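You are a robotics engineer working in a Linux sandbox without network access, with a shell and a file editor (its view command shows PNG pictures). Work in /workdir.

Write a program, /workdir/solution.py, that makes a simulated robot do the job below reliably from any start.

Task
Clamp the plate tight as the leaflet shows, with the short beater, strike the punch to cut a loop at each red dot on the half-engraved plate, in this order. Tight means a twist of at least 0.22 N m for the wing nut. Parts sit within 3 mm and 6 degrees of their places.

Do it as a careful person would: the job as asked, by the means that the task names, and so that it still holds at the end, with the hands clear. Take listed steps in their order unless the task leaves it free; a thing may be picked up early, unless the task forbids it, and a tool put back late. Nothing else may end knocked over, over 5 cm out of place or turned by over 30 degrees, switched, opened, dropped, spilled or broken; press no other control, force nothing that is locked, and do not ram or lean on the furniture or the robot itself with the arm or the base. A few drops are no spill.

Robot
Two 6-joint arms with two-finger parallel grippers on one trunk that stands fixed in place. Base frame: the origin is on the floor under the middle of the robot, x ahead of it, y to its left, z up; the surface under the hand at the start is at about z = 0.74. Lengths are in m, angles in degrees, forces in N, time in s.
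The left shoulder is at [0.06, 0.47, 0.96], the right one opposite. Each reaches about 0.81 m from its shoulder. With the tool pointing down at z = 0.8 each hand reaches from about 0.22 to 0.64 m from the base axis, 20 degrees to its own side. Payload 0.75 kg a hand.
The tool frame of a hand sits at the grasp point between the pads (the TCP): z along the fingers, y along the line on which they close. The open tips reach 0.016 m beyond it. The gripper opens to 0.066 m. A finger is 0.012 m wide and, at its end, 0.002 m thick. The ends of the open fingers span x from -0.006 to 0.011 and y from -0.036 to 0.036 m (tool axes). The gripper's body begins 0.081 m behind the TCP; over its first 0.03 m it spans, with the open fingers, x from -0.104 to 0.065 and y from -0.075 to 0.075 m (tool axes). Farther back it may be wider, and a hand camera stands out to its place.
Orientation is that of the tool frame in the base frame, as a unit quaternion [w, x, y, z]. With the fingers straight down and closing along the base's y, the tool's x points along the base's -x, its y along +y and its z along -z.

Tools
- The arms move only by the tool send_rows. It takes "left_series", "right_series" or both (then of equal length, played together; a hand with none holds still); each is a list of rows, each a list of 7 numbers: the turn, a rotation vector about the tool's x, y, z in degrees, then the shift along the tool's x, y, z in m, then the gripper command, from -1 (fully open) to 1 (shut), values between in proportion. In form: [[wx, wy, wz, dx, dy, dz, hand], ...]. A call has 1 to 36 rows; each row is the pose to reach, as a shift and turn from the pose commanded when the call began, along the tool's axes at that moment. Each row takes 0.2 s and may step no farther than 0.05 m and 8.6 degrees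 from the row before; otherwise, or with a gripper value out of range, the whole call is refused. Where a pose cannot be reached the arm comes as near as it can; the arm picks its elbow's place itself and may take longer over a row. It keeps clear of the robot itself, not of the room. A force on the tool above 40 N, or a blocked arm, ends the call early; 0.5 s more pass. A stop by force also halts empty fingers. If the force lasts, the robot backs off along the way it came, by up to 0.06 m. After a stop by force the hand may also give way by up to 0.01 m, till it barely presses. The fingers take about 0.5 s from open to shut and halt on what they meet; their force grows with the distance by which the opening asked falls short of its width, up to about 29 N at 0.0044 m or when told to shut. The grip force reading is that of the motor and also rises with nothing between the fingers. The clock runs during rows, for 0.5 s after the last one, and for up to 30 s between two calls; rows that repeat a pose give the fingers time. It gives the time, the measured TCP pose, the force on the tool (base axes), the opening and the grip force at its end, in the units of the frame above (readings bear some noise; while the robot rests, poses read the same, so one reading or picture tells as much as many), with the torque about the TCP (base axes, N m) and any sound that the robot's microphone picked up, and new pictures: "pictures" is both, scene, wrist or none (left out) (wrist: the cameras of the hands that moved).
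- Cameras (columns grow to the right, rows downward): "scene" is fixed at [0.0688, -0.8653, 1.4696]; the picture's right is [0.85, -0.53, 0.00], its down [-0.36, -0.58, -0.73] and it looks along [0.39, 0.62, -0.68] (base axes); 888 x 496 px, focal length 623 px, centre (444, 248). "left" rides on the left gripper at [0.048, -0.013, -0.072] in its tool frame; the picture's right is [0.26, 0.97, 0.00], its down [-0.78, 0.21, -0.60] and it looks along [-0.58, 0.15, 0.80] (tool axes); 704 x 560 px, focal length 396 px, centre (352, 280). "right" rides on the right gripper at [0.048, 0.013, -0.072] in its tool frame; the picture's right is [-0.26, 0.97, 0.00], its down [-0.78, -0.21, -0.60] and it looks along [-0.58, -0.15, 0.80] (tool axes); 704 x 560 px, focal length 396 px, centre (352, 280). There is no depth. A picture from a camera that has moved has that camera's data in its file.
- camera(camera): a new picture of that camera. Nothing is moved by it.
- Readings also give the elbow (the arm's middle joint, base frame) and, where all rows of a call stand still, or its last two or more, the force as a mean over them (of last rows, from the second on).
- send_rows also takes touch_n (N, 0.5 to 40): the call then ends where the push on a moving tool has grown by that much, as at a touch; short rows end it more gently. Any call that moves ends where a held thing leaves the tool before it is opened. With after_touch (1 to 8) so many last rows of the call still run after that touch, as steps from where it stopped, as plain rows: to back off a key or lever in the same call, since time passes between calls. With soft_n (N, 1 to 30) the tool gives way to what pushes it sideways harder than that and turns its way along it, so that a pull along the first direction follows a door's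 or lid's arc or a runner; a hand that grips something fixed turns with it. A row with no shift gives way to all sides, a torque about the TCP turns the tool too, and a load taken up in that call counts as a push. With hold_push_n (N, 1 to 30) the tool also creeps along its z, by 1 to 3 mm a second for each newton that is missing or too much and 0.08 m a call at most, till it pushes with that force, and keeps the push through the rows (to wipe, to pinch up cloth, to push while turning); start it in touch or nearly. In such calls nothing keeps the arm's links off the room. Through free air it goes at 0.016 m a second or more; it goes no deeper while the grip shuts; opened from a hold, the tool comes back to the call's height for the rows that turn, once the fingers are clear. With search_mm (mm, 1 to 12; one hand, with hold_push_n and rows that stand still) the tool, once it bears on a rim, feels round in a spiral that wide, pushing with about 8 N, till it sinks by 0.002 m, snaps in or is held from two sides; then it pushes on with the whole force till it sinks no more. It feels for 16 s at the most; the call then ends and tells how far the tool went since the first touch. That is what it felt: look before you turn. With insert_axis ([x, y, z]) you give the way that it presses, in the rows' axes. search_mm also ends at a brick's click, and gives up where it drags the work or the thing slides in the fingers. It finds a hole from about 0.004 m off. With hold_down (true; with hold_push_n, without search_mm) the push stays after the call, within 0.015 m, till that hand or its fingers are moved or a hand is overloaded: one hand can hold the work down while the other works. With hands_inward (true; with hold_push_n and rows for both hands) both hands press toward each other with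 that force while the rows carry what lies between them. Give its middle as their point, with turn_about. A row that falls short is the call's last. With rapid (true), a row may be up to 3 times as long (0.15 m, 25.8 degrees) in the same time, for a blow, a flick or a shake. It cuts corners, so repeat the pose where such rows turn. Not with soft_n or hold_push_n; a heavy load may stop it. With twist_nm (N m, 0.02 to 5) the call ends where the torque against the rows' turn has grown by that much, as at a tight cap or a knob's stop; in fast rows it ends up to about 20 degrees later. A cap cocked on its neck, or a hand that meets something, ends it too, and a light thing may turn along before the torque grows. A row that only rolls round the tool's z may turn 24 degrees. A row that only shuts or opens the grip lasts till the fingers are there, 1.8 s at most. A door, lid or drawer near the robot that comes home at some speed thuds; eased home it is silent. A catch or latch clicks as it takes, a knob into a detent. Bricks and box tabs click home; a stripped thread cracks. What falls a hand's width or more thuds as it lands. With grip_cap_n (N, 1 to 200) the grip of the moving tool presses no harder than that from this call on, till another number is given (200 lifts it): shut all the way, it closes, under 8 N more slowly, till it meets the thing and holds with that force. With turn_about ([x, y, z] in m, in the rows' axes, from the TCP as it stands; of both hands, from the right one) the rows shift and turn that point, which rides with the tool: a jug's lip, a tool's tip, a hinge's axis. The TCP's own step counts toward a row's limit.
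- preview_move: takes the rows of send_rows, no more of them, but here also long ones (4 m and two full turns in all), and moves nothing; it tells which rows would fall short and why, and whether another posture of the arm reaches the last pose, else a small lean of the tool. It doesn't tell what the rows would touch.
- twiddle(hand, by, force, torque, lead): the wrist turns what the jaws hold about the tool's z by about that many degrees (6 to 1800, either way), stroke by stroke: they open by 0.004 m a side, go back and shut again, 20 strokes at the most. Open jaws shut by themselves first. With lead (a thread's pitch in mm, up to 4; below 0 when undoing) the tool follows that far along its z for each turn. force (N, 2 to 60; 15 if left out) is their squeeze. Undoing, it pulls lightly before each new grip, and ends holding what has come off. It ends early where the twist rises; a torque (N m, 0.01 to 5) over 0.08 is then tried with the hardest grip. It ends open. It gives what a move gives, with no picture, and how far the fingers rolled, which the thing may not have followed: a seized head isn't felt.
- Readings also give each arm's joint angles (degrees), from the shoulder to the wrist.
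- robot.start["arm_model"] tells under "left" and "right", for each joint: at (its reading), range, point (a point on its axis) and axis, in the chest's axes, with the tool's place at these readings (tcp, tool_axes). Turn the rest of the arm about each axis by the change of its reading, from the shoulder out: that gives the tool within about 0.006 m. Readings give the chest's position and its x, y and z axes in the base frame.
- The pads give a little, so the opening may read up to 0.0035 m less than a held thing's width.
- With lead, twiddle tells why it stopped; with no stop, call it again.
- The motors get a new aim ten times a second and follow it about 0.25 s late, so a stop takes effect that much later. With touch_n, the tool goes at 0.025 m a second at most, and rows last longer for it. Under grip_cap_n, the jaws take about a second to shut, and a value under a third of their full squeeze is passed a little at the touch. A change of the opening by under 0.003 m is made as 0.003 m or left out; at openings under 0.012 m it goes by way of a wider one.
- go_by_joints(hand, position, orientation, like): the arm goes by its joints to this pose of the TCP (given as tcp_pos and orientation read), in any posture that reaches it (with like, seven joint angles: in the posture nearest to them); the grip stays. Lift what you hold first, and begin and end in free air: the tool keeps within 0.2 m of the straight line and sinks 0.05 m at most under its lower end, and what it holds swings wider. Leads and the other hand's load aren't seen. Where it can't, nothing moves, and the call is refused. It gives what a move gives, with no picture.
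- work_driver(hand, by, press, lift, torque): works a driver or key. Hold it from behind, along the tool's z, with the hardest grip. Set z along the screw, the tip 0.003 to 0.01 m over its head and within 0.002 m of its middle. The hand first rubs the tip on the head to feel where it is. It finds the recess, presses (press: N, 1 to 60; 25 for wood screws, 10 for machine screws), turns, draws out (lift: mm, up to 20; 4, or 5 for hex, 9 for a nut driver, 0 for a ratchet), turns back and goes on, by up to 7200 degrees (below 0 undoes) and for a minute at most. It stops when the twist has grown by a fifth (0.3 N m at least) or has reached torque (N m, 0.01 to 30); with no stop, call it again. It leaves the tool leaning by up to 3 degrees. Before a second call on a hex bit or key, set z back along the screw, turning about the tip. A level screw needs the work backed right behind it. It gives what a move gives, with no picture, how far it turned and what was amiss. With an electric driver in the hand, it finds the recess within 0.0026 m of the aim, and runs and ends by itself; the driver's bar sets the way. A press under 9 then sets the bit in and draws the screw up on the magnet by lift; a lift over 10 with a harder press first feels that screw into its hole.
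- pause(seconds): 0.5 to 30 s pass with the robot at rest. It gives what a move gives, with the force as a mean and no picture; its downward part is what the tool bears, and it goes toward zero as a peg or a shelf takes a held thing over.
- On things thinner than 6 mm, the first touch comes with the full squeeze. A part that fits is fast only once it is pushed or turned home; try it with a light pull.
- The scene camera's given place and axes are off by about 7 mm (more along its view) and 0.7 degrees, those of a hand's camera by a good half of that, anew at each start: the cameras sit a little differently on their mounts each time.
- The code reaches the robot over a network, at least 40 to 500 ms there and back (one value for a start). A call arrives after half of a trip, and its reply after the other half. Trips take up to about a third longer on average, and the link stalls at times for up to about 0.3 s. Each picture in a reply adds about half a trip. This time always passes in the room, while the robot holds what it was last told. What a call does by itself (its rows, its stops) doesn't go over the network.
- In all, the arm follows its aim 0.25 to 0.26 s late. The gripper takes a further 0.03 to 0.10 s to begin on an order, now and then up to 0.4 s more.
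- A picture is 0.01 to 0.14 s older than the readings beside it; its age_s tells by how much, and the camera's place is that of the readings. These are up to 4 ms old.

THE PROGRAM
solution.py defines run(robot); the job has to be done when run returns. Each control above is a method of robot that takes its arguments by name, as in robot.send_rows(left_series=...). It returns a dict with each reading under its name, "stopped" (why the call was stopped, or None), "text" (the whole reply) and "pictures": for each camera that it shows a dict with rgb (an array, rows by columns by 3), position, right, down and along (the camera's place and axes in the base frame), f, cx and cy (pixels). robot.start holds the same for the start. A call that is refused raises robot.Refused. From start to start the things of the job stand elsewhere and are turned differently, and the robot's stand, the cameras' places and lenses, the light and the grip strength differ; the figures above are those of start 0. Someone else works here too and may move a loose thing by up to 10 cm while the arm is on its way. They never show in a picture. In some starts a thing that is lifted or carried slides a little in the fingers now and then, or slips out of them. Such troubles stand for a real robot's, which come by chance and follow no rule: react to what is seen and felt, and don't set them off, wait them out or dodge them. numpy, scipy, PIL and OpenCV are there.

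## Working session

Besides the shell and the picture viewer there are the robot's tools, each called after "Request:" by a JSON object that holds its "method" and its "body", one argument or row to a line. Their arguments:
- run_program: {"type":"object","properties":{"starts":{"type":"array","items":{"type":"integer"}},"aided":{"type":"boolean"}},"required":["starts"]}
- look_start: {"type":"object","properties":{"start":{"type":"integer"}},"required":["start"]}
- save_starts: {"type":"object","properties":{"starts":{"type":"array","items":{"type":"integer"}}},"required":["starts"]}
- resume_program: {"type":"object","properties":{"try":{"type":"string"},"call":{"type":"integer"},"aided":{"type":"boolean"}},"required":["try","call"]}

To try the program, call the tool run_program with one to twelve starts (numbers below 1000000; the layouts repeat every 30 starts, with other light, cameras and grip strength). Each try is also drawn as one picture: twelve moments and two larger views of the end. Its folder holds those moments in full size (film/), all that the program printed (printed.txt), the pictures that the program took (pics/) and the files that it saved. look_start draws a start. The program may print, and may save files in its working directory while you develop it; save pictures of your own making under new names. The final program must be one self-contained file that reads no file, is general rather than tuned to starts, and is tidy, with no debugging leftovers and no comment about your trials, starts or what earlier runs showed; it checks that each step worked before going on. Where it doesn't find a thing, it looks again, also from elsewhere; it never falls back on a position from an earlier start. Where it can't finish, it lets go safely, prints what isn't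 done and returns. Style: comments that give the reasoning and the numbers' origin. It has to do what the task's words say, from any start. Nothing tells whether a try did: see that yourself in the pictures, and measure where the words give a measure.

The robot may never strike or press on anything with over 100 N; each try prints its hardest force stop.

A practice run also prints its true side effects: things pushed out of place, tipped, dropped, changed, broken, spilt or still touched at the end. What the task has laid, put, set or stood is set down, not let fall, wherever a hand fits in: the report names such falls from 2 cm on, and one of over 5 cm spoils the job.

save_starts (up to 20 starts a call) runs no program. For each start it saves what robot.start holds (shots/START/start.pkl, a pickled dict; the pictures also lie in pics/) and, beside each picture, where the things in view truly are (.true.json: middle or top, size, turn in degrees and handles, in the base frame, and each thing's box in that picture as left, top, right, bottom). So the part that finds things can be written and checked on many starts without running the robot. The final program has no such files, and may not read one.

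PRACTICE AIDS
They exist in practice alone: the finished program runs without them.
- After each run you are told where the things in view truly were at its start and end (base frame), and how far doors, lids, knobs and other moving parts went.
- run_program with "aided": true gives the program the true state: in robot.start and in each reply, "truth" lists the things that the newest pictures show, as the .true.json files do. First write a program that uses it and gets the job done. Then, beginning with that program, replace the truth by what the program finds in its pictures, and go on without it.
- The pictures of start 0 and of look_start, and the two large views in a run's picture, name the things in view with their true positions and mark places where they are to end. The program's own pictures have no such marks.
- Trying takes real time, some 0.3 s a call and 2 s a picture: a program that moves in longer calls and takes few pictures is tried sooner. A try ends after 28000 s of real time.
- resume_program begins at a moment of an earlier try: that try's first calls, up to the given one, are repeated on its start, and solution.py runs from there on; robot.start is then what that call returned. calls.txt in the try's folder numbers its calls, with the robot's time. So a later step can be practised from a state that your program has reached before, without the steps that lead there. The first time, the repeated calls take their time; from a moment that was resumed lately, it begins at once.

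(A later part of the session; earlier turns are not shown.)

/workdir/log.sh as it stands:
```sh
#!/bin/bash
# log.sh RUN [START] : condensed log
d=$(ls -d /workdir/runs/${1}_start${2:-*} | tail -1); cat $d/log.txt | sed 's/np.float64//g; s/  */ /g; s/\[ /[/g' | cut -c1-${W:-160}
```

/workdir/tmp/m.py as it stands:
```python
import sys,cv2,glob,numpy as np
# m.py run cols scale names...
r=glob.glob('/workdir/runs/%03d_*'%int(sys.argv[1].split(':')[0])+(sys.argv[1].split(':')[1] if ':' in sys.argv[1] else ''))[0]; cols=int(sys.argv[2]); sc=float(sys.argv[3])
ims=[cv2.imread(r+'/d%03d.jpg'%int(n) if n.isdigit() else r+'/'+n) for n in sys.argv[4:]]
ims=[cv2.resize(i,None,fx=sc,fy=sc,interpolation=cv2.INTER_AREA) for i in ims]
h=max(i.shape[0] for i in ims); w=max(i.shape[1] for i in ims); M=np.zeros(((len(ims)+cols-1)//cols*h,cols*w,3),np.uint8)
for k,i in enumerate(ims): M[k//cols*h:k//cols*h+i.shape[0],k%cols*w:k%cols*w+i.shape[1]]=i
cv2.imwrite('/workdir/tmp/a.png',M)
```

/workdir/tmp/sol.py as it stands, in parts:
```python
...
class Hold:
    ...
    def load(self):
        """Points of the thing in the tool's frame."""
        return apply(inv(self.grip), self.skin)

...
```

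```bash
cd /workdir; W=230 ./log.sh 058 90 | awk -F'[][ ]' '$2>=1195 && $2<=1300' | grep -v "line_up\|descend"; echo; W=230 ./log.sh 058 105 | awk -F'[][ ]' '$2>=1125 && $2<=1230' | grep -v "line_up\|descend"
```

```text
[1200 2001s] grip WING 42 w 3.9 G 28 Mz -0.05 miss [-0.5 -0.7 -2.8] dq [-0.14 0.27 0.83 0.24 -0.73 -0.11]
[1209 2014s] stroke 2151 False [-0.04 0.05 0. 0.04 -0.01 0. 0. -0. ] [3.9 3.9 3.9 3.9 3.9 3.9 3.9 3.9 3.9]
[1210 2018s] hover tips 50 w 57.8 G 0 Mz -0.04 miss [1.9 1.2 13. ] dq [-0.09 -0.4 1.09 0.37 -0.69 -0.4 ]
[1211 2019s] glance nut m0.85/111 [0.37 -0.2 2.42] lag 0 [112.3 2.5 64.7] y175.0 t0 [113.3 2.5 45.7] y0.0 t0 #119
[1217 2026s] grip tips 50 w 39.8 G 16 Mz -0.07 miss [0. -0.9 -3.3] dq [-0.07 1.39 -0.01 0.03 -0.14 -0.43]
[1234 2049s] stroke 2246 False [0.07 0.08 0.05 0.06 0.02 0.08 -0. 0.03 0.07 0.12 0.09 0.12 0.13 0.11 0.16 0.11] [39.8 39.8 39.8 39.8 39.6 39.6 39.6 39.3 39.3 39.1 39. 38.9 38.9 38.9 38.9 38.9 38.7]
[1235 2053s] hover WING 40 w 57.8 G 0 Mz 0.05 miss [4.3 2.5 25.4] dq [-0.03 -0.6 -0.85 -0.08 0.54 0.47]
[1236 2054s] glance nut m0.71/70 [-0.36 -0.48 1.76] lag 16 [112.3 2.5 64.7] y96.0 t0 [113.3 2.5 45.7] y-3.0 t0 #120
[1237 2057s] hover tips -19 w 57.8 G 0 Mz -0.06 miss [0.9 1.3 9.7] dq [0.06 0.36 0.05 -0.09 0.04 -0.01]
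[1238 2058s] glance nut m0.93/98 [0.33 -1.22 1.25] lag 0 [112.3 2.5 64.7] y96.0 t0 [113.3 2.5 45.7] y-3.0 t0 #121
[1243 2064s] grip tips -19 w 40.4 G 17 Mz 0.05 miss [-0.6 -0.1 -0.4] dq [-0.07 0.53 -0.18 -0.08 0.44 -0. ]
[1250 2073s] stroke 2255 False [0.17 0.17 0.12 0.12 0.18] [40.4 40.8 40.9 40.9 40.9 40.9]
[1251 2077s] hover WING 31 w 57.9 G 0 Mz 0.06 miss [3.1 1. 10.8] dq [-0.18 0.61 -0.54 0.33 0.23 -0.19]
[1252 2078s] glance nut m0.88/69 [-0.4 0.39 1.95] lag 15 [112.3 2.5 64.7] y86.0 t0 [113.3 2.5 45.7] y-4.0 t0 #122
[1258 2086s] grip WING 46 w 3.9 G 28 Mz 0.01 miss [0.6 0.1 -3. ] dq [-0.02 0.33 -0.07 0.05 0.16 -0.11]
[1266 2096s] stroke 2275 True [0.19 0.2 0.22 0.22 0.28 0.26] [3.9 4. 4. 4.2 4.3 4.6 5.6]
[1267 2098s] hover WING 11 w 57.9 G 0 Mz 0.03 miss [4.5 3.2 15. ] dq [0.05 0.54 -1.14 -0.23 0.38 0.22]
[1268 2098s] glance nut m0.71/66 [0.02 -0.21 1.47] lag 10 [112.3 2.5 64.7] y60.0 t0 [113.3 1.5 45.7] y-5.0 t0 #123
[1274 2106s] grip WING 21 w 3.9 G 28 Mz 0.00 miss [-0.3 -0.2 -0. ] dq [-0.05 -0.05 0.08 0.07 0.49 -0.07]
[1279 2113s] stroke 2283 True [0.26 0.27 0.24] [3.9 4.3 5.4 6.5]
[1280 2115s] hover WING 3 w 57.9 G 0 Mz -0.01 miss [1.5 2.5 10. ] dq [0.04 0.45 -0.07 0.18 -0.23 -0.21]
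[1281 2116s] glance nut m0.99/69 [0.14 -0.05 1.47] lag 15 [112.3 2.5 64.7] y58.0 t0 [113.3 1.5 45.7] y-6.0 t0 #124
[1285 2122s] grip WING 18 w 3.9 G 28 Mz -0.01 miss [-0.1 0.4 -0.2] dq [-0.01 0.25 -0.06 0.08 0.09 -0.22]
[1289 2128s] stroke 2279 True [0.27 0.26] [3.9 4.5 5.6]
[1292 2132s] glance nut m0.82/56 [-0.11 0.58 1.38] lag 9 [112.3 2.5 64.7] y56.0 t0 [113.3 1.5 45.7] y-7.0 t0 #125
[1295 2143s] glance nut m0.99/97 [0.14 -0.59 0.87] lag -1 [-50.4 95.4 65.7] y-52.0 t0 [-50.4 95.4 45.7] y-60.0 t0 #126
[1296 2145s] hover tips 90 w 57.8 G 0 Mz -0.02 miss [2.4 -3.7 16.3] dq [-0.01 0.16 -0.73 -0.07 0.44 -0.28]
[1297 2146s] glance nut m0.99/110 [-0.11 0.78 1.12] lag 0 [-50.4 95.4 65.7] y-52.0 t0 [-50.4 95.4 45.7] y-60.0 t0 #127

[1125 2203s] stroke 465 False [0.02 0.02 -0.07 0.01 0. 0.02]
[1126 2209s] hover WING 46 w 58.3 G 0 Mz 0.14 miss [0.2 0.6 6.4] dq [0.07 0.5 0.13 -0.31 0.26 0.39]
[1127 2210s] glance nut m0.84/86 [-0.54 -0.21 1.17] lag 2 [106.7 4.1 70.8] y9.0 t0 [105.7 4. 45.8] y-180.0 t0 #135
[1133 2219s] grip WING 47 w 5.8 G 25 Mz -0.04 miss [0.4 0.6 -0.2] dq [-0.04 0.2 -0.08 0.11 0.55 0.62]
[1140 2233s] stroke 555 False [-0.05 -0. -0. 0.01 0.04 0.04]
[1141 2239s] hover tips 46 w 58.3 G 0 Mz 0.15 miss [0.8 -1.3 12. ] dq [0.07 0.16 -0.18 -0.62 0.23 0.39]
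[1142 2240s] glance nut m0.84/160 [0.29 0.02 0.81] lag -0 [106.7 4.1 70.8] y-81.0 t0 [105.7 4. 45.8] y-180.0 t0 #136
[1145 2244s] grip tips 46 w 40.0 G 20 Mz -0.13 miss [-1.7 -0.5 -3.8] dq [-0.1 0.05 1.09 0.78 -0.92 -1.01]
[1152 2258s] stroke 645 False [0.05 -0.01 -0.04 0.03 0.02 0.06]
[1153 2264s] hover WING 45 w 57.6 G 0 Mz 0.15 miss [1.2 -0.9 12.4] dq [0.1 -0.01 0.16 -0.4 -0.06 0.18]
[1154 2265s] glance nut m0.85/86 [-0.21 -0.04 1.09] lag 2 [106.7 4.1 69.8] y-171.0 t0 [105.7 5. 45.8] y176.0 t0 #137
[1160 2274s] grip WING 48 w 5.8 G 25 Mz -0.16 miss [0.1 0.9 -3.3] dq [-0.06 -0.24 0.11 0.38 0.3 0.59]
[1167 2288s] stroke 735 True [-0.03 -0.01 -0.06 0.02 0.03 0.03]
[1168 2293s] hover tips 46 w 57.6 G 0 Mz 0.14 miss [0. 0.6 7.1] dq [0.11 0.3 0.3 -0.57 0.24 0.46]
[1169 2294s] glance nut m0.81/162 [0.85 0.31 0.72] lag 3 [106.7 4.1 69.8] y102.0 t0 [105.7 5. 45.8] y176.0 t0 #138
[1175 2303s] grip tips 49 w 40.0 G 18 Mz 0.13 miss [0.2 0.1 -2.4] dq [0.04 0.13 -0.19 -0.1 0.39 -0.09]
[1182 2317s] stroke 826 False [0. -0. 0.03 -0. -0.03 0.01]
[1183 2323s] hover WING 45 w 58.0 G 0 Mz 0.15 miss [0.5 -1. 9.7] dq [-0.03 0.12 0.52 0.2 -0.27 -0.36]
[1184 2324s] glance nut m0.91/86 [-0.67 -0. 1.1 ] lag 10 [106.7 4.1 69.8] y17.0 t0 [105.7 5. 45.8] y168.0 t0 #139
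[1185 2330s] hover tips -35 w 58.0 G 0 Mz -0.14 miss [1.7 -0.2 9.1] dq [0.09 0.5 -0.18 0. 0.19 0.11]
[1186 2331s] glance nut m0.91/155 [-0.15 -0.61 0.74] lag -1 [106.7 4.1 69.8] y17.0 t0 [105.7 5. 45.8] y168.0 t0 #140
[1192 2340s] grip tips -36 w 40.7 G 24 Mz -0.10 miss [-1.1 0.8 2.2] dq [0.11 0.17 -0.06 0.18 0.4 0.16]
[1194 2344s] stroke 825 False [0.04]
[1195 2350s] hover WING 45 w 57.6 G 0 Mz 0.17 miss [1.2 -1.4 13.4] dq [0.02 -0.15 0.47 0.17 -0.35 -0.26]
[1196 2351s] glance nut m0.84/86 [-0.3 0.48 1.1 ] lag 3 [106.7 4.1 69.8] y10.0 t0 [105.7 5. 45.8] y168.0 t0 #141
[1203 2361s] grip WING 48 w 5.8 G 25 Mz -0.07 miss [-1. 1.3 -2.7] dq [-0.09 0.32 0.16 0.18 0.16 0.69]
[1210 2375s] stroke 915 False [-0.01 0.05 -0.03 -0.06 0.01 -0.03]
[1211 2381s] hover tips 45 w 57.6 G 0 Mz 0.15 miss [-1.4 -1. 6.5] dq [-0.14 0.28 0.58 -0.04 0.09 -0.17]
[1212 2382s] glance nut m0.82/151 [0.87 0.16 0.8 ] lag 2 [106.7 4.1 68.8] y-79.0 t0 [105.7 5. 45.8] y168.0 t0 #142
[1219 2392s] grip tips 48 w 40.0 G 15 Mz -0.04 miss [0.1 -0.3 -3.8] dq [-0.04 0.33 -0.08 0.08 -0.06 0.03]
[1226 2406s] stroke 1005 False [-0.01 -0. -0.03 0.01 0.04 0.06]
[1227 2412s] hover WING 46 w 58.0 G 0 Mz 0.14 miss [0.3 -2.7 11.4] dq [-0.05 0.06 0.27 -0.24 -0.35 -0.01]
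[1228 2413s] glance nut m0.91/87 [-0.59 -0.27 1. ] lag 9 [106.7 4.1 68.8] y-163.0 t0 [106.7 5.1 45.8] y159.0 t0 #143
[1229 2419s] hover tips -35 w 58.0 G 0 Mz -0.10 miss [2. 0.7 8.5] dq [0.18 0.63 -0.43 0.16 0.53 -0.21]
[1230 2420s] glance nut m0.93/154 [0.06 -0.44 0.94] lag -1 [106.7 4.1 68.8] y-163.0 t0 [106.7 5.1 45.8] y159.0 t0 #144
```

```bash
cd /workdir; python3 tmp/m.py 58:105 3 0.75 136 137 138 139 142 143; ls runs/058_start105 | grep -v "^d[0-9]"; ls runs/058_start105/pics | tail -8
```

```text
calls.txt
film
film.png
log.txt
pics
printed.txt
solution.py
state_cal.pkl
state_fetched.pkl
state_last.pkl
state_p0.pkl
state_p1.pkl
state_p10.pkl
state_p11.pkl
state_p2.pkl
state_p3.pkl
state_p4.pkl
state_p5.pkl
state_p6.pkl
state_p7.pkl
state_p8.pkl
state_p9.pkl
state_tight.pkl
951_left.json
951_left.png
953_left.json
953_left.png
972_left.json
972_left.png
988_left.json
988_left.png
```

View /workdir/tmp/a.png

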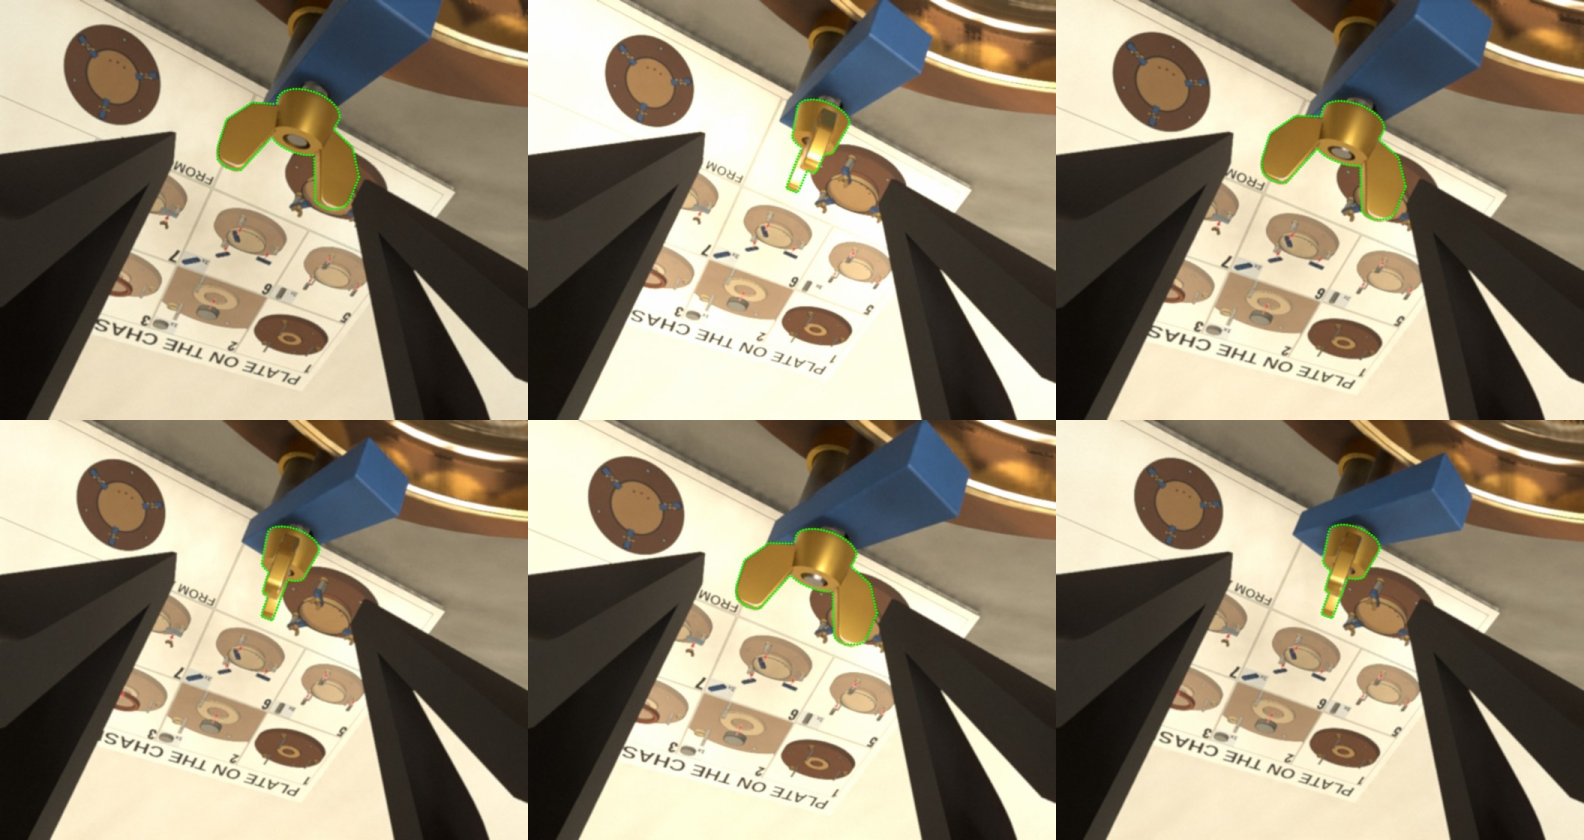

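```bash
cd /workdir; W=170 ./log.sh 058 93 | grep -v "line_up\|descend\|lifted\|align\|press\|inspect\|^.*met \|seat" | sed -n 1,140p
```

```text
[47 101s] find stand 0 [(0.87)]
[47 101s] find ring 0 [(0.98)]
[47 101s] find plate 0 [(0.89)]
[47 101s] find beater 0 [(0.88)]
[47 101s] find strap 0 [(0.98), (0.98), (0.95)]
[47 101s] find nut 0 [(0.8), (0.8), (0.58)]
[50 130s] find nut 1 [(0.8), (0.8), (0.44)]
[78 198s] find nut 2 [(0.89), (0.89), (0.5)]
[78 198s] find anvil 0 [(0.76)]
[78 198s] find post 0 [(0.77), (0.82), (0.68)]
[78 198s] STATE cal at call 78
[78 198s] fetch nut False right 2.715 [0.71 -0.49 0.75] [0.36 -0.27 0.75]
[80 233s] take nut m0.99/102 [0.2 -0.2 0.8] #1
[83 238s] at [-0.11 -0.48 -0.17] [1.47 -1.26 1.25] 3.0815601
[84 239s] width 0.0182
[90 252s] down 1.117
[97 267s] find nut 0 [(0.76)] [361.06 -272.83 751.31] [-0. 0.94 -0.34]
[97 267s] fetch nut False right 5.574 [0.7 -0.17 0.75] [0.45 -0.33 0.75]
[99 283s] take nut m0.92/122 [0.5 0.2 -0.7] #2
[107 292s] at [0.26 0.38 0. ] [-1.29 -0.49 -0.29] 6.2344074
[108 294s] width 0
[108 294s] TROUBLE the nut is not in the hand
[111 297s] dropped nut [0.7 -0.17 0.75] [-134.9 -159.9 -23.4] y92.0 t99 [65.3 -492.5 -23.4] y134.0 t110 [183.2 -34.7 -23.4] y-85.0 t110 #3
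[116 306s] find nut 0 [(0.76)] [703.37 -150.84 752.2 ] [0. 0.94 -0.34]
[116 306s] STATE fetched at call 116
[116 306s] plan anvil left False 0.1524 2.937 9 10 10
[119 337s] take anvil m0.77/200 [-1.6 0. 0.9] #4
[125 345s] at [-0.02 -0.68 -0.34] [0.08 -0.03 0.41] 6.594956
[126 346s] width 0.049
[129 353s] held anvil m0.81/179 #5
[132 356s] down 1.195
[135 360s] plan anvil right True 0.2791 0.2791 0 10 10
[138 373s] take anvil m0.65/191 [1.7 2.5 0.3] #6
[144 380s] at [0.34 -0.18 0.05] [0.08 0.98 -0.2 ] 6.4881444
[145 382s] width 0.0487
[159 402s] STATE p0 at call 159
[159 402s] plan ring left True 3.728 3.728 34 38 38
[162 420s] take ring m0.96/241 [-2.1 -0.2 -0.3] #10
[165 426s] at [-0.25 -0.32 -0.1 ] [0.84 -1.57 1.01] 5.1552057
[166 428s] width 0.0157
[199 474s] STATE p1 at call 199
[199 474s] plan plate left False 0.2687 4.849 76 12 12
[201 491s] take plate m0.87/356 [-0.8 0.1 0.3] #16
[207 501s] at [0.34 -0.03 -0.02] [-0.97 0.59 -0.05] 12.605906
[208 502s] width 0.0042
[211 509s] held plate m0.45/74 #17
[216 515s] down 1.076
[219 520s] plan plate right True 1.761 1.761 0 23 23
[222 532s] take plate m0.74/316 [2.3 4. 1.9] #18
[228 542s] at [0.35 0.31 0.28] [-1.53 0.49 0.05] 12.069881
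[229 543s] width 0.0039
[244 570s] STATE p2 at call 244
[244 570s] plan post right True 2.201 2.201 0 37 38
[246 579s] take post m0.80/112 [1.9 1.4 0.9] #22
[250 584s] at [-0.47 -0.28 0.09] [1.06 -0.67 -0.68] 16.834318
[251 586s] width 0.0165
[274 620s] STATE p3 at call 274
[274 620s] plan post right True 0.8891 0.8891 0 20 20
[276 631s] take post m0.85/105 [0.7 0.3 -0.2] #28
[279 635s] at [0.12 -0.24 0.14] [0.21 0.17 0.01] 15.929818
[280 637s] width 0.0168
[363 780s] TROUBLE the post is not seen in its place
[377 814s] find post 0 [(0.55)] [428.52 23.18 749.26] [-1. 0. -0.]
[381 827s] find post 1 [(0.6)] [428.94 22.81 749.43] [-1. -0. 0.]
[381 827s] plan post left True 3.542 3.542 0 30 60
[383 841s] take post m0.93/87 [-1.7 0.6 -0.2] #43
[387 847s] at [-0.11 -0.57 0.34] [1.52 -1.33 -0.65] 1.9412041
[388 848s] width 0.0165
[415 891s] STATE p4 at call 415
[415 891s] plan post right True 0.06436 0.06436 0 0 0
[418 907s] take post m0.77/84 [-0.4 0.1 -0.1] #49
[421 911s] at [0.38 -0.06 -0.24] [-0.17 -0.93 -0.47] 16.989052
[422 913s] width 0.0168
[424 917s] TEXT stopped in row 6 (right hand): the held thing left the tool; the commanded pose is now the measured one
[424 917s] TROUBLE stopped in row 6 (right hand): the held thing left the tool; the commanded pose is now the measured one
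[427 920s] dropped post [0.55 -0.34 0.85] [-69.8 118.6 19.6] y166.0 t0 [133. 2.9 19.6] y-95.0 t0 [66.7 -245.5 -21.4] y-132.0 t90 #50
[428 921s] anchor [-0.01 -0.01 -0.01 0.04 0.01 -0.01]
[433 934s] find post 0 [(0.67)] [584.72 -376.34 749.1 ] [-1. -0. 0.]
[433 934s] fetch post False right 0.7062 [0.58 -0.38 0.75] [0.47 -0.37 0.75]
[435 943s] take post m0.64/123 [2.3 1.8 -0.4] #51
[440 950s] at [0.21 0.22 -0.09] [-0.8 0.85 1.18] 3.7224293
[441 951s] width 0.0165
[446 961s] down 0.08187
[453 975s] find post 0 [(0.72)] [478.18 -373.4 749.37] [-1. 0. -0.]
[453 975s] plan post right True 2.615 2.615 0 29 60
[455 983s] take post m0.51/83 [-0.8 -0.4 -0.6] #52
[459 989s] at [0.06 -0.38 -0.21] [1.95 1.01 0.36] 0.22298098
[460 990s] width 0.0165
[481 1024s] STATE p5 at call 481
[481 1024s] plan strap right True 1.694 1.694 0 19 20
[483 1034s] take strap m0.74/146 [-0. -0.2 0.2] #58
[486 1038s] at [0.04 -0.3 0.37] [1.19 -0.25 -1.32] 2.1030903
[487 1040s] width 0.0171
[518 1082s] STATE p6 at call 518
[518 1082s] plan strap right True 1.36 1.36 0 10 10
[520 1092s] take strap m0.99/144 [-1.2 1.6 -0.8] #64
[524 1098s] at [-0.18 0.84 0.39] [-2.19 -0.2 -1.61] 1.8643737
[525 1099s] width 0.0171
[560 1146s] STATE p7 at call 560
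[560 1146s] plan strap right True 0.8898 0.8898 0 0 0
[562 1153s] take strap m0.91/171 [1.9 2.1 -3. ] #70
[567 1160s] at [0.07 -0.05 -0.4 ] [0.14 0.24 0.16] -0.049710274
[568 1161s] width 0.0174
[589 1189s] STATE p8 at call 589
[589 1189s] plan nut right True 3.411 3.411 0 19 90
[591 1197s] take nut m0.99/99 [0.2 0.7 1. ] #74
[597 1204s] at [0.53 0.39 -0.75] [-2.74 0.17 -0.34] 1.9557476
[603 1211s] at [0.6 0.01 -0.38] [0.12 -0.28 -0.4 ] 1.9557476
[604 1213s] width 0.0406
[642 1272s] STATE p9 at call 642
[642 1272s] plan nut right True 5.196 5.196 60 9 99
[644 1280s] take nut m0.61/101 [0. 0.8 -0.4] #81
[648 1286s] at [-0.06 0.38 0.25] [-2.28 -1.05 -0.67] 0.9467006
[649 1287s] width 0.0406
[651 1294s] SOUND heard: thud
[651 1294s] TROUBLE stopped in row 17 (right hand): the held thing left the tool; the commanded pose is now the measured one
[654 1297s] dropped nut [0.42 -0.27 0.9 ] [-182. -152.2 -23.4] y171.0 t110 [106. 2.7 71.6] y165.0 t0 [183.2 -34.7 -23.4] y-85.0 t110 #82
[655 1298s] anchor [-0. 0.02 -0.05 0. 0.15 -0.19]
[660 1308s] find nut 0 []
[662 1316s] find nut 1 [(0.44)] [320.11 -271.42 739.96] [-0. 0. 1.]
[666 1330s] find nut 2 [(0.57)] [322.89 -275.69 751.05] [-0. 0.94 -0.34]
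[666 1330s] plan nut right True 2.503 2.503 0 24 85
[668 1341s] take nut m0.92/98 [0.1 0.9 0.3] #83
[671 1346s] at [0.1 -0.2 0.3] [0.47 1.63 -1.5 ] 2.1176338
[672 1347s] width 0.0406
[690 1379s] STATE p10 at call 690
[690 1379s] GIVE UP no hand can take a nut
[690 1379s] STATE last at call 690
```

```bash
cd /workdir; cat src/60_plan.py
```

```text
# ----------------------------------------------------------------------------------------------
# Planning. The far side of the block is at the very end of both arms' reach, so the way a part
# is taken decides whether it can be put there; where no grip suits both ends it is set down and
# taken anew.
# ----------------------------------------------------------------------------------------------

def disc(radius):
    return cv2.getStructuringElement(cv2.MORPH_ELLIPSE, (2 * radius + 1, 2 * radius + 1))


class Terrain:
    """The height of all that stands on the table, by the millimetre.

    What is above it can also be reached from straight above, so one test covers the way in too.
    """
    CORNER, SIZE = np.array([0.1, -0.85]), np.array([900, 1700])

    def __init__(self, things, aim=2):
        """`aim`: mm by which the hand may be off when it is lined up with care; else that is 7."""
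        height = np.full(self.SIZE, TABLE, np.float32)
        for shape, T in [(TRUNK, np.eye(4))] + things:
            for solid in shape.solids:
                cells = (apply(T, solid.corners)[:, :2] - self.CORNER) / MM
                low, high = (np.clip(c, 0, self.SIZE).astype(int) for c in (cells.min(0), cells.max(0) + 2))
                x, y = np.mgrid[low[0]:high[0], low[1]:high[1]] * MM + self.CORNER[:, None, None]
                top = solid.roof(T, x, y)
                if shape.hollow:
                    inside = np.hypot(x - T[0, 3], y - T[1, 3]) < shape.hollow[0] * MM
                    top[inside] = T[2, 3] + shape.hollow[1] * MM
                patch = height[low[0]:high[0], low[1]:high[1]]
                np.maximum(patch, top, out=patch)
        self.tight, self.wide = cv2.dilate(height, disc(aim)), cv2.dilate(height, disc(7))

    def gap(self, heights, T, points):
        """For each pose, how far the lowest of these points is above the ground under it."""
        gaps = []
        for first in range(0, len(T), 500):
            P = apply(T[first:first + 500].astype(np.float32), points.astype(np.float32))
            i, j = (np.clip((P[..., k] - self.CORNER[k]) / MM + 0.5, 0, self.SIZE[k] - 1).astype(int)
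                    for k in (0, 1))
            gaps.append((P[..., 2] - heights[i, j]).min(-1))
        return np.concatenate(gaps) if gaps else np.zeros(0)


FINGER_SKIN = cover(FINGER, 5 * MM)
BODY_SKIN = np.concatenate([cover(solid, 14 * MM) for solid in HAND_BODY])


def finger_points(*openings):
    return np.concatenate([apply(T, FINGER_SKIN) for opening in openings for T in both_fingers(opening)])


def pose_costs(side, T, terrain, openings, load, lift=0.04):
    """How awkward each tool pose is: about 0 with room all round, infinite if it cannot be had."""
    flat = T.reshape(-1, 4, 4)
    costs = np.full(len(flat), np.inf)
    # At full stretch a degree of shoulder or elbow is worth under a millimetre, which `posture` makes up for.
    spare = np.array([0, -1.3, 4, 0, 0, 0])
    room = joint_room(ik(side, flat) + spare)
    k = np.flatnonzero(room > 1.5)
    room = np.minimum(room[k], joint_room(ik(side, shift(lift * EZ) @ flat[k]) + spare) + 1)
    k, room = k[room > 1.5], room[room > 1.5]
    fingers = finger_points(*openings)
    corners = np.concatenate([solid.corners for solid in HAND_BODY])
    for heights, points, least in ((terrain.tight, corners, 2), (terrain.tight, fingers, 0.4),
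                                   (terrain.wide, BODY_SKIN, 2)):
        gap = terrain.gap(heights, flat[k], points)
        k, room, gap = (a[gap > least * MM] for a in (k, room, gap))
    costs[k] = (2 * np.exp(-room / 7) + np.exp(-gap / (6 * MM))
                + 0.8 * (terrain.gap(terrain.wide, flat[k], fingers) < 0)
                + (2.5 * np.maximum(0.5 - lifting_reserve(side, ik(side, flat[k]), load), 0)) ** 2)
    return costs.reshape(T.shape[:-2])


def pinch(point, yaw, pitch, depth):
    """Tool pose that has `point` (mm) between the pads, `depth` mm beyond the TCP."""
    return shift(np.array(point) * MM) @ pointing(yaw, pitch) @ shift(-PAD_X, 0, -depth * MM)


def settling(shape, lean=0, rest=np.eye(4)):
    """A part that is put down leaning about x rocks on its lowest edge into a rest: both poses."""
    put, settled = resting(shape, turn(0, lean) @ rest), resting(shape, rest)
    edge = shape.corners[apply(put, shape.corners)[:, 2] < 0.1 * MM].mean(0)
    return put, shift(apply(put - settled, edge[None])[0] * [1, 1, 0]) @ settled


class Kind:
    """How a sort of part is handled.

    `grips`: (tool pose in the part's frame, cost); `width`: what the fingers span in them;
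    `alike`: turns that leave it looking the same; `rests`: the ways to put it on the table;
    `play`: mm and degrees by which it may sit off the grip, along and about the tool's axes.
    """

    def __init__(self, name, shape, mass, width, grips, alike, rests=None, play=((3, 1, 3), (2, 6, 2))):
        self.name, self.shape, self.mass, self.width = name, shape, mass, width * MM
        self.grips, self.grip_costs = (np.array(column) for column in zip(*grips))
        self.alike, self.rests = np.reshape(alike, (-1, 4, 4)), rests or [settling(shape)]
        self.play, self.held_shape = play, shape
        self.wide = min(self.width + 14 * MM, MAX_OPENING)      # opening on the way to it
        self.loose = self.width + 5 * MM                        # opening that lets it go
        self.exact = True

    def rough(self, pose, roll, opening):
        """Grips for a part that no hand can take squarely: the open fingers straddle it askew,
        and turn it as they shut. That is good enough to bring it nearer."""
        foot = shift(*apply(pose, self.shape.middle[None])[0, :2], apply(pose, self.shape.corners)[:, 2].min())
        lying = inv(foot) @ pose
        outward = heading(pos(pose) - SHOULDER[nearest_side(pos(pose))])
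        yaw, pitch, along, aside, z = np.array(list(itertools.product(
            outward + np.arange(-90, 90, 5), PITCHES[4:], range(-15, 6, 5), range(-8, 9, 4), (5, 6.5, 9, 10.5)))).T
        grips = (turn(2, yaw) @ shift(along * MM, aside * MM, z * MM) @ pointing(0, pitch) @ turn(2, roll)
                 @ shift(-PAD_X, 0, -15 * MM))
        square = np.unique((lying @ self.alike[:, None] @ self.grips)[..., :3, 1].reshape(-1, 3).round(2), axis=0)
        askew = np.degrees(np.arccos(np.minimum(abs(square @ grips[:, :3, 1].T).max(0), 1)))
        grips = inv(lying) @ grips
        costs = steep(pitch) + (askew / 45) ** 2 + (along / 12) ** 2 + abs(aside) / 12 + (z - 5) / 3
        # The part has to lie between the middles of the pads.
        skin = np.concatenate([cover(solid, 5 * MM) for solid in self.shape.solids])
        between = abs(apply(inv(grips), skin)[..., ::2] - (PAD_X, 6 * MM)).max(-1) < 6 * MM
        keep = between.sum(1) >= 4
        rough = Kind(self.name, self.shape, self.mass, 8, zip(grips[keep], costs[keep]), np.eye(4), [(lying, lying)])
        rough.wide, rough.loose, rough.exact = opening, MAX_OPENING, False
        return rough


SMALL_PARTS = ("post", "strap", "nut")
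ROUND = turn(2, np.arange(0, 360, 7.5))
HALF_TURN = turn(2, [0, 180])
PITCHES = (-40, -30, -20, -10, 0, 10, 20, 30, 38, 44, 48, 52, 56, 60)


def steep(pitch):
    """A steep hand is the stiffest. Tipped backward, its camera looks straight down and misses the foot."""
    return (pitch / 55) ** 2 + np.maximum(-pitch, 0) / 25


KINDS = {kind.name: kind for kind in (
    Kind("anvil", ANVIL, 0.28, 50, [(pinch((0, 0, z), 0, p, 10), steep(p) + (z - 13) / 4)
                                    for p in PITCHES for z in (13, 14.5, 16)], ROUND),
    Kind("ring", RING, 0.1, 17.5, [(pinch((0, 63.2, 12.5), yaw, p, 11), 3 * steep(p))
                                   for p in PITCHES[1:] for yaw in (0, 180)], ROUND),
    Kind("plate", PLATE, 0.35, 4, [(turn(2, a) @ shift(0, 82 * MM, 20 * MM) @ turn(0, -lean) @ pinch((0, 0, 0), yaw, p, 8),
                                    3 * steep(p) + abs(lean - 12) / 15)
                                   for a in range(0, 360, 6) for p in (-20, 0, 20) for yaw in (0, 180)
                                   for lean in (4, 12)], np.eye(4),
         play=((0.7, 0.7, 0.05), (0.1, 0.1, 1))),   # only a short arc of its rim is seen in the hand
    Kind("post", POST, 0.08, 18, [(pinch((0, 0, z), 0, p, d), steep(p) + (z - 27) / 20 + (d - 6) / 12)
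                                  for p in PITCHES for z, d in ((27, 6), (33, 9), (36, 12))],
         [ROUND, about(POST.middle, turn(0, 180)) @ ROUND]),
    Kind("strap", STRAP, 0.05, 18, [(pinch((x, 0, z), 0, p, 11), steep(p) + (x / 25) ** 2 + (z - 7) / 5)
                                    for p in PITCHES for x in (-26, -18, -9, 0, 9, 18) for z in (7, 8.5)], HALF_TURN),
    Kind("nut", NUT, 0.03, 41, [(pinch((0, 0, 18), 90, p, d), (d - 7) / 8)
                                for p in range(-115, 116, 5) for d in (7, 13, 15)], HALF_TURN,
         [settling(NUT, a) for a in (0, 20, -20, 28, -28)] + 2 * [settling(NUT, 0, turn(0, 110))]),
)}


class Station:
    """A place where a part is taken or put: for each arm and grip, the best way to hold it there."""

    def __init__(self, kind, poses, terrain, openings, slack=None):
        """`poses`: the part's poses that will do; `slack`: what each costs beyond the rest."""
        self.poses = (np.reshape(poses, (-1, 1, 4, 4)) @ kind.alike).reshape(-1, 4, 4)
        tools = self.poses[None] @ kind.grips[:, None]
        costs = np.array([pose_costs(side, tools, terrain, openings, kind.mass) for side in SIDES])
        costs += 0.5 * (angle_between(tools[..., :3, 2], -EZ) / 55) ** 2
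        if slack is not None:
            costs += np.repeat(slack, len(kind.alike))
        self.choice, self.costs = costs.argmin(-1), costs.min(-1)
        self.least = (self.costs + kind.grip_costs).min()
        self.settle = None                      # on the table: how the part moves once it is let go


class Move:
    """One arm takes a part at one pose and puts it at another, in one grip."""

    def __init__(self, kind, first, second):
        costs = first.costs + second.costs + kind.grip_costs
        best = np.unravel_index(np.argmin(costs), costs.shape)
        self.cost, self.side, self.grip = costs[best], SIDES[best[0]], kind.grips[best[1]]
        self.start, self.end = first.poses[first.choice[best]], second.poses[second.choice[best]]
        self.kind, self.settle = kind, second.settle


def parking_stations(kind, terrain, block, rng):
    """Random free patches of the table, each as a place to put a part and a place to take it from."""
    room = int(kind.shape.radius / MM) + 16     # a finger still fits beside its neighbours
    patch = disc(room) > 0
    for _ in range(20000):
        spot = rng.uniform((worktop(block)[0, 0] + room * MM, -0.48), (0.6, 0.45))
        if rng.random() < 0.4:
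            spot[1] = rng.normal(0, 0.12)       # both arms reach the middle
        i, j = ((spot - terrain.CORNER) / MM).astype(int)
        heights = terrain.tight[i - room:i + room + 1, j - room:j + room + 1]
        if heights.shape == patch.shape and heights[patch].max() < TABLE + MM:
            site = shift(*spot, TABLE) @ turn(2, rng.uniform(0, 360))
            put, settled = site @ np.array(kind.rests[rng.integers(len(kind.rests))])
            station = Station(kind, put, terrain, (kind.width, kind.loose))
            station.settle, station.settled = settled @ inv(put), settled
            if np.isfinite(station.least):
                yield station


REGRASP = 2.5                                   # cost of setting a part down on the way


def plan_move(kind, start, goal, terrain, block, rng):
    """The first move of the cheapest chain that brings a part from one station to another."""
    best = Move(kind, start, goal)
    cost, stops = best.cost, []
    for put in parking_stations(kind, terrain, block, rng):
        if cost < start.least + goal.least + REGRASP + 0.03 * len(stops) or len(stops) >= 250:
            break
        put.again = Station(kind, put.settled, terrain, (kind.width, kind.wide))
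        put.reach, put.rest = Move(kind, start, put), Move(kind, put.again, goal).cost + REGRASP
        chains = [(put, put.rest)]
        for other in stops:
            chains += [(a, (a.again.costs + b.costs + kind.grip_costs).min() + REGRASP + b.rest)
                       for a, b in ((put, other), (other, put))]
        for first, rest in chains:
            if first.reach.cost + rest < cost:
                best, cost = first.reach, first.reach.cost + rest
        stops.append(put)
    best.total, best.searched = cost, len(stops)
    return best if np.isfinite(cost) else None


def plan_fetch(kind, pose, terrain, with_part, block, rng):
    """A move that brings a part to a patch where a hand has it easy; in a rough grip if need be."""
    # The wider the fingers, the surer a rough grip; but the block or the leaflet may leave no room for them.
    # Rolled a little, the hand lifts one side of its body over the block's edge.
    ways = (kind.rough(pose, roll, opening * MM) for roll in (0, 22, -22) for opening in (66, 52, 42, 34))
    for way in itertools.chain([kind], ways if kind.name in SMALL_PARTS else ()):
        start = Station(way, pose, terrain if way.exact else with_part, (way.width, way.wide)[not way.exact:])
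        if start.least < (4 if way.exact else np.inf):
            break
    else:
        return None
    if not way.exact:                           # only the best few grips are tried at the patches
        keep = np.argsort((start.costs + way.grip_costs).min(0))[:12]
        way.grips, way.grip_costs = way.grips[keep], way.grip_costs[keep]
        start = Station(way, pose, with_part, (way.wide,))
    moves = []
    for put in itertools.islice(parking_stations(way, terrain, block, rng), 80):
        move = Move(way, start, put)
        reach = np.linalg.norm((pos(move.end) - SHOULDER[move.side])[:2])
        move.cost += (3 * np.linalg.norm(pos(move.end) - pos(pose)) + 20 * max(reach - 0.5, 0)
                      + abs(heading((move.end @ inv(pose))[:3, 0])) / 200)
        moves.append(move)
    best = min(moves, key=lambda move: move.cost, default=None)
    return best if best and np.isfinite(best.cost) else None
```

```bash
cd /workdir; for s in 103 116 91; do echo == $s; W=190 ./log.sh 058 $s | grep -v "line_up\|descend\|lifted\|align\|press\|inspect\|^.*met \|seat" | awk '/STATE cal/{f=1} f{print} /STATE fetched/{exit}' | head -70; done
```

```text
== 103
[47 102s] STATE cal at call 47
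[47 102s] fetch nut False right 7.877 [0.63 -0.05 0.75] [0.53 -0.32 0.75]
[50 141s] take nut m0.96/91 [-0.8 -0.1 1.3] #1
[53 146s] at [0.01 -0.08 -0.09] [0.89 0.68 -1. ] 5.6679845
[54 148s] width 0
[54 148s] TROUBLE the nut is not in the hand
[57 151s] dropped nut [0.63 -0.05 0.75] [-139.4 -139.9 -23.4] y-37.0 t110 [185.8 -78.7 -23.4] y-155.0 t110 #2
[62 162s] find nut 0 [(0.84)] [650.86 -38.51 750.81] [-0. 0.94 -0.34]
[62 162s] STATE fetched at call 62
== 116
[48 112s] STATE cal at call 48
[48 112s] fetch nut False right 4.858 [0.75 -0.26 0.75] [0.44 -0.25 0.75]
[51 150s] take nut m0.95/96 [-0.8 -0.4 2.6] #1
[56 159s] at [0.05 -0.15 0.5 ] [-0.29 2.21 -0.37] 3.9547086
[57 160s] width 0
[57 160s] TROUBLE the nut is not in the hand
[60 164s] dropped nut [0.74 -0.26 0.75] [-140. -180.4 -23.4] y74.0 t110 [265.7 -291.7 -23.4] y129.0 t110 [-185.7 -71.7 -23.4] y-70.0 t110 #2
[65 176s] find nut 0 [(0.98)] [761.28 -262.43 752.6 ] [-0. 0.94 -0.34]
[65 176s] fetch nut False right 6.078 [0.76 -0.26 0.75] [0.43 -0.25 0.75]
[67 193s] take nut m0.88/94 [-0.6 -0.6 1.6] #3
[71 200s] at [-0.07 -0.23 -0.18] [-0.03 -0.94 -0.13] 3.823638
[72 202s] width 0
[72 202s] TROUBLE the nut is not in the hand
[75 205s] dropped nut [0.76 -0.26 0.75] [-140. -180.4 -23.4] y74.0 t110 [280.6 -276.6 -23.4] y102.0 t110 [-185.7 -71.7 -23.4] y-70.0 t110 #4
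[80 217s] find nut 0 [(1.0)] [774.69 -241.58 752.42] [0. 0.94 -0.34]
[80 217s] fetch strap True right 2.131 [0.68 -0.29 0.74] [0.45 -0.37 0.74]
[82 252s] take strap m1.00/143 [0.6 -0.3 0.4] #5
[90 264s] at [0.14 0.31 0.08] [-0.11 -0.94 0.55] 2.0466447
[91 266s] width 0.0175
[94 275s] held strap m0.99/131 #6
[98 281s] down 1.415
[101 286s] STATE fetched at call 101
== 91
[47 111s] STATE cal at call 47
[47 111s] STATE fetched at call 47
```

```bash
cd /workdir; cat tmp/seq.py; python3 - <<'EOF'
import pickle,numpy as np
L=pickle.load(open('/workdir/tmp/layouts.pkl','rb'))
print(type(L),len(L)); 
k=list(L)[0] if isinstance(L,dict) else 0
print(type(L[k])); print(L[k] if not isinstance(L[k],dict) else L[k].keys())
EOF
```

```text
import sol,sys,time
from sol import *
L=pickle.load(open('layouts.pkl','rb'))
SH={n:s for n,s in NAMES.values()}
def make(k):
    B=L[k]['block']; P=L[k]['parts']; shop=Shop.__new__(Shop); shop.in_the_way=[]; shop.waiting=None; shop.rng=np.random.default_rng(k)
    shop.calibration=SimpleNamespace(block=B); shop.arms={s:SimpleNamespace(side=s,hold=None) for s in SIDES}
    shop.things=[Thing(m,SH[m],U.copy()) for m,U in P]
    return shop
OUT=[]
def take(shop,thing,move,*a):
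    thing.pose=move.start
    Ta,Tb=move.start@move.grip,move.end@move.grip
    g=max(gravity_torque(move.side,ik(move.side,T),move.kind.mass)[1] for T in (Ta,Tb))
    OUT.append('%s%s%s%.0f(%d,%d%s)'%(thing.name[:2],'' if move.kind.exact else '~',move.side[0].upper() if move.settle is None else '>',move.cost,angle_between(Ta[:3,2],-EZ),angle_between(Tb[:3,2],-EZ),' g%.1f'%g if g>10.3 else ''))
    return SimpleNamespace(thing=thing,arm=None,kind=move.kind,shop=shop)
def set_down(hold,pose,settle=np.eye(4)): hold.thing.pose=settle@pose
sol.take=take; sol.set_down=set_down; sol.insert=lambda *a:None; sol.dbg=lambda *a:None
sol.inspect=lambda shop,arm,thing,play: inv(shop.block)@thing.pose
sol.Place.met_by=lambda s,p:True
if __name__=='__main__':
  for k in map(int,sys.argv[1:]):
    shop=make(k); OUT.clear(); t0=time.time(); places=leaflet_places()
    try:
        sol.fetch_early(shop,places); OUT.append('|')
        for p in places: sol.fit_part(shop,p)
    except Failed as e: OUT.append('FAILED '+str(e))
    print(k,'%ds'%(time.time()-t0),len(OUT)-1,' '.join(OUT),flush=True)
<class 'dict'> 30
<class 'dict'>
dict_keys(['parts', 'block'])
```

```bash
cd /workdir; cat src/10_kin.py; cat src/dev_u.py; grep -n "STATE cal" runs/058_start{116,103,93}/log.txt
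```

```text
import contextlib
import copy
import itertools
from types import SimpleNamespace

import cv2
import numpy as np
from scipy.optimize import least_squares
from scipy.spatial import ConvexHull
from scipy.spatial.transform import Rotation

MM = 0.001
EX, EY, EZ = np.eye(3)
TABLE = 0.74                                   # height of the table top, from the task


class Failed(Exception):
    """A step did not work out; the message says which."""


class Stopped(Failed):
    """The robot ended a move early."""


class Lost(Failed):
    """A thing is not where it was thought to be, on the table or in the hand."""


class Moved(Lost):
    """A thing was gone when the hand came for it."""

    def __init__(self, thing):
        super().__init__(f"the {thing.name} is not where it was")
        self.thing = thing


def note(*words):
    print(*words, flush=True)


# ----------------------------------------------------------------------------------------------
# Poses (4 x 4 matrices, angles in degrees; everything also works on stacks of them)
# ----------------------------------------------------------------------------------------------

def unit(v):
    return v / (np.linalg.norm(v, axis=-1, keepdims=True) + 1e-12)


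def turn(axis, degrees):
    """Pose that turns about the x, y or z axis (0, 1, 2)."""
    a = np.radians(degrees)
    T = np.zeros(np.shape(a) + (4, 4))
    i, j = (axis + 1) % 3, (axis + 2) % 3
    T[..., axis, axis] = T[..., 3, 3] = 1
    T[..., i, i] = T[..., j, j] = np.cos(a)
    T[..., j, i] = np.sin(a)
    T[..., i, j] = -np.sin(a)
    return T


def shift(x, y=None, z=None):
    """Pose that shifts by a vector, or by three numbers."""
    v = np.asarray(x, float) if y is None else np.stack(np.broadcast_arrays(x, y, z), -1)
    T = np.zeros(v.shape[:-1] + (4, 4)) + np.eye(4)
    T[..., :3, 3] = v
    return T


def twist(v):
    """Pose from a shift and a rotation vector in radians (six numbers)."""
    T = shift(v[:3])
    T[:3, :3] = Rotation.from_rotvec(v[3:]).as_matrix()
    return T


def untwist(T):
    return np.concatenate([pos(T), Rotation.from_matrix(T[..., :3, :3]).as_rotvec()], -1)


def inv(T):
    return np.linalg.inv(T)


def pos(T):
    return T[..., :3, 3]


def apply(T, points):
    return points @ np.swapaxes(T[..., :3, :3], -1, -2) + T[..., None, :3, 3]


def angle_between(a, b):
    return np.degrees(np.arccos(np.clip((unit(a) * unit(b)).sum(-1), -1, 1)))


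def heading(v):
    return np.degrees(np.arctan2(v[..., 1], v[..., 0]))


def wrap(degrees, period=360):
    return (degrees + period / 2) % period - period / 2


def about(point, T):
    """The motion T, carried out about a point instead of the origin."""
    return shift(point) @ T @ shift(-np.asarray(point))


def pointing(yaw, pitch=0.0):
    """Tool axes with the fingers down and closing across `yaw`, then tipped forward by `pitch`."""
    return turn(2, yaw) @ turn(1, 180 - np.asarray(pitch, float))


# ----------------------------------------------------------------------------------------------
# Arm kinematics. Lengths and joint ranges are those of robot.start["arm_model"]; the left arm's
# joints 1, 4 and 6 count the other way round.
# ----------------------------------------------------------------------------------------------

SIDES = ("left", "right")
SHOULDER = {"left": np.array([0.06, 0.47, 0.96]), "right": np.array([0.06, -0.47, 0.96])}
JOINT_SIGN = {"left": np.array([-1, 1, 1, -1, 1, -1.0]), "right": np.ones(6)}
UPPER_ARM, FOREARM, HAND = np.array([0.05955, 0, 0.3]), 0.3, 0.2
# Ranges with room for offsets and friction. The elbow stays bent by 9 degrees and the wrist by
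# 14, since rows are poses and a straight elbow or wrist leaves the joints undetermined.
Q_LOW = np.array([-100, -60, 20, -165, 14, -168.0])
Q_HIGH = np.array([100, 69, 165, 165, 121, 168.0])


def nearest_side(point):
    return "left" if point[1] > 0 else "right"


def links(side, q):
    """Frames after each of the six joints; the last one is the tool's."""
    waist = shift(SHOULDER[side]) @ turn(2, q[..., 0])
    upper = waist @ turn(1, q[..., 1])
    fore = upper @ shift(UPPER_ARM) @ turn(1, q[..., 2])
    rolled = fore @ shift(FOREARM * EZ) @ turn(2, q[..., 3])
    wrist = rolled @ turn(1, q[..., 4])
    return waist, upper, fore, rolled, wrist, wrist @ shift(HAND * EZ) @ turn(2, q[..., 5])


def fk(side, q):
    return links(side, q)[-1]


def ik(side, T):
    """Joint angles for tool poses, elbow up. Where the arm is too short it is stretched out straight."""
    w = pos(T) - HAND * T[..., :3, 2] - SHOULDER[side]
    upper, crook = np.linalg.norm(UPPER_ARM), np.arctan2(UPPER_ARM[0], UPPER_ARM[2])
    c = ((w ** 2).sum(-1) - upper ** 2 - FOREARM ** 2) / (2 * upper * FOREARM)
    bend = np.arccos(np.clip(c, -1, 1))
    lean = (np.arctan2(np.hypot(w[..., 0], w[..., 1]), w[..., 2])
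            - np.arctan2(FOREARM * np.sin(bend), upper + FOREARM * np.cos(bend)))
    q1, q2, q3 = heading(w), np.degrees(lean - crook), np.degrees(bend + crook)
    M = turn(1, -q2 - q3) @ turn(2, -q1) @ T
    q5 = np.degrees(np.arccos(np.clip(M[..., 2, 2], -1, 1)))
    q6 = np.degrees(np.arctan2(M[..., 2, 1], -M[..., 2, 0]))
    return np.stack([q1, q2, q3, heading(M[..., :3, 2]), q5, q6], -1)


def joint_room(q):
    """Degrees left to the nearest end of a joint's range; below zero if out of reach."""
    return np.minimum(q - Q_LOW, Q_HIGH - q).min(-1)


def posture(side, T, near, point=np.zeros(3), keep=()):
    """Joint angles for a tool pose. At the end of the reach, or with some joints kept as in `near`,
    the hand tips a little instead, so that `point` (tool frame) still gets to its place."""
    q = ik(side, T)
    if joint_room(q) >= 0 and not keep:
        return q
    if keep or abs(q - near).max() < 45:
        q = np.array(near)
    free = np.setdiff1d(range(6), keep)

    def misses(x):
        q[free] = x
        F = fk(side, q)
        return np.r_[pos((F - T) @ shift(point)) / (0.1 * MM), np.degrees(untwist(F @ inv(T))[3:])]

    low, high = Q_LOW[free], Q_HIGH[free]
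    q[free] = least_squares(misses, np.clip(q[free], low + 1e-3, high - 1e-3), bounds=(low, high), max_nfev=40).x
    return q


def jacobian(side, q):
    """Shift (m) and turn (rad) of the tool, in base axes, for one degree of each joint."""
    frames = links(side, q)
    axes = np.array([T[:3, k] for T, k in zip(frames, (2, 1, 1, 2, 1, 2))])
    arms = pos(frames[-1]) - np.array([pos(T) for T in frames])
    return np.radians(np.c_[np.cross(axes, arms), axes].T)


def gravity_torque(side, q, load):
    """N m on each joint from the links (about 0.8, 0.7 and 0.9 kg) and a load at the TCP."""
    frames = links(side, q)
    s, e, w, t = (pos(frames[k]) for k in (1, 2, 3, 5))
    masses = [(0.8, s + 0.7 * (e - s), 1), (0.73, e + 0.55 * (w - e), 2),
              (0.9, w + 0.4 * (t - w), 5), (load, t, 5)]
    return np.stack([sum((np.cross(c - pos(T), -9.81 * m * EZ) * T[..., :3, k]).sum(-1)
                         for m, c, last in masses if j <= last)
                     for j, (T, k) in enumerate(zip(frames, (2, 1, 1, 2, 1, 2)))], -1)


def lifting_reserve(side, q, load):
    """N m that the shoulder has to spare. It was measured to stall when it lifts against 11.7."""
    return 11.7 - gravity_torque(side, q, load)[..., 1]

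def run(robot):
    robot=Counting(robot)
    a=Arm(robot,'left'); b=Arm(robot,'right'); b.sync(PARKED)
    base=np.array([-20,50,40,37,58,-66.])
    def show(tag):
        c=ik(a.side,a.command); LOG('%s cmd %s motors-cmd %s F %s'%(tag,c.round(1),(a.motors-c).round(2),a.force))
    for q3 in (30,26,22,18,14):
        a.sync(base); show('sync')
        for k,q in enumerate([base+[0,(40-q3)/2,q3-40,0,(40-q3)/2,0]]*3+[base]):
            a.send([fk('left',q)]*2); show('to %d'%q[2])
    LOG(a.reply['text']); LOG(str([k for k in a.reply]))
    a.sync(base); T=shift(.03,-.02,0)@a.command
    a.send([T]*2); show('beyond'); LOG(a.reply['text'])
    a.send([fk('left',base)]*2); show('back')
runs/058_start116/log.txt:11:[48 112s] STATE cal at call 48
runs/058_start103/log.txt:9:[47 102s] STATE cal at call 47
runs/058_start93/log.txt:11:[78 198s] STATE cal at call 78
```

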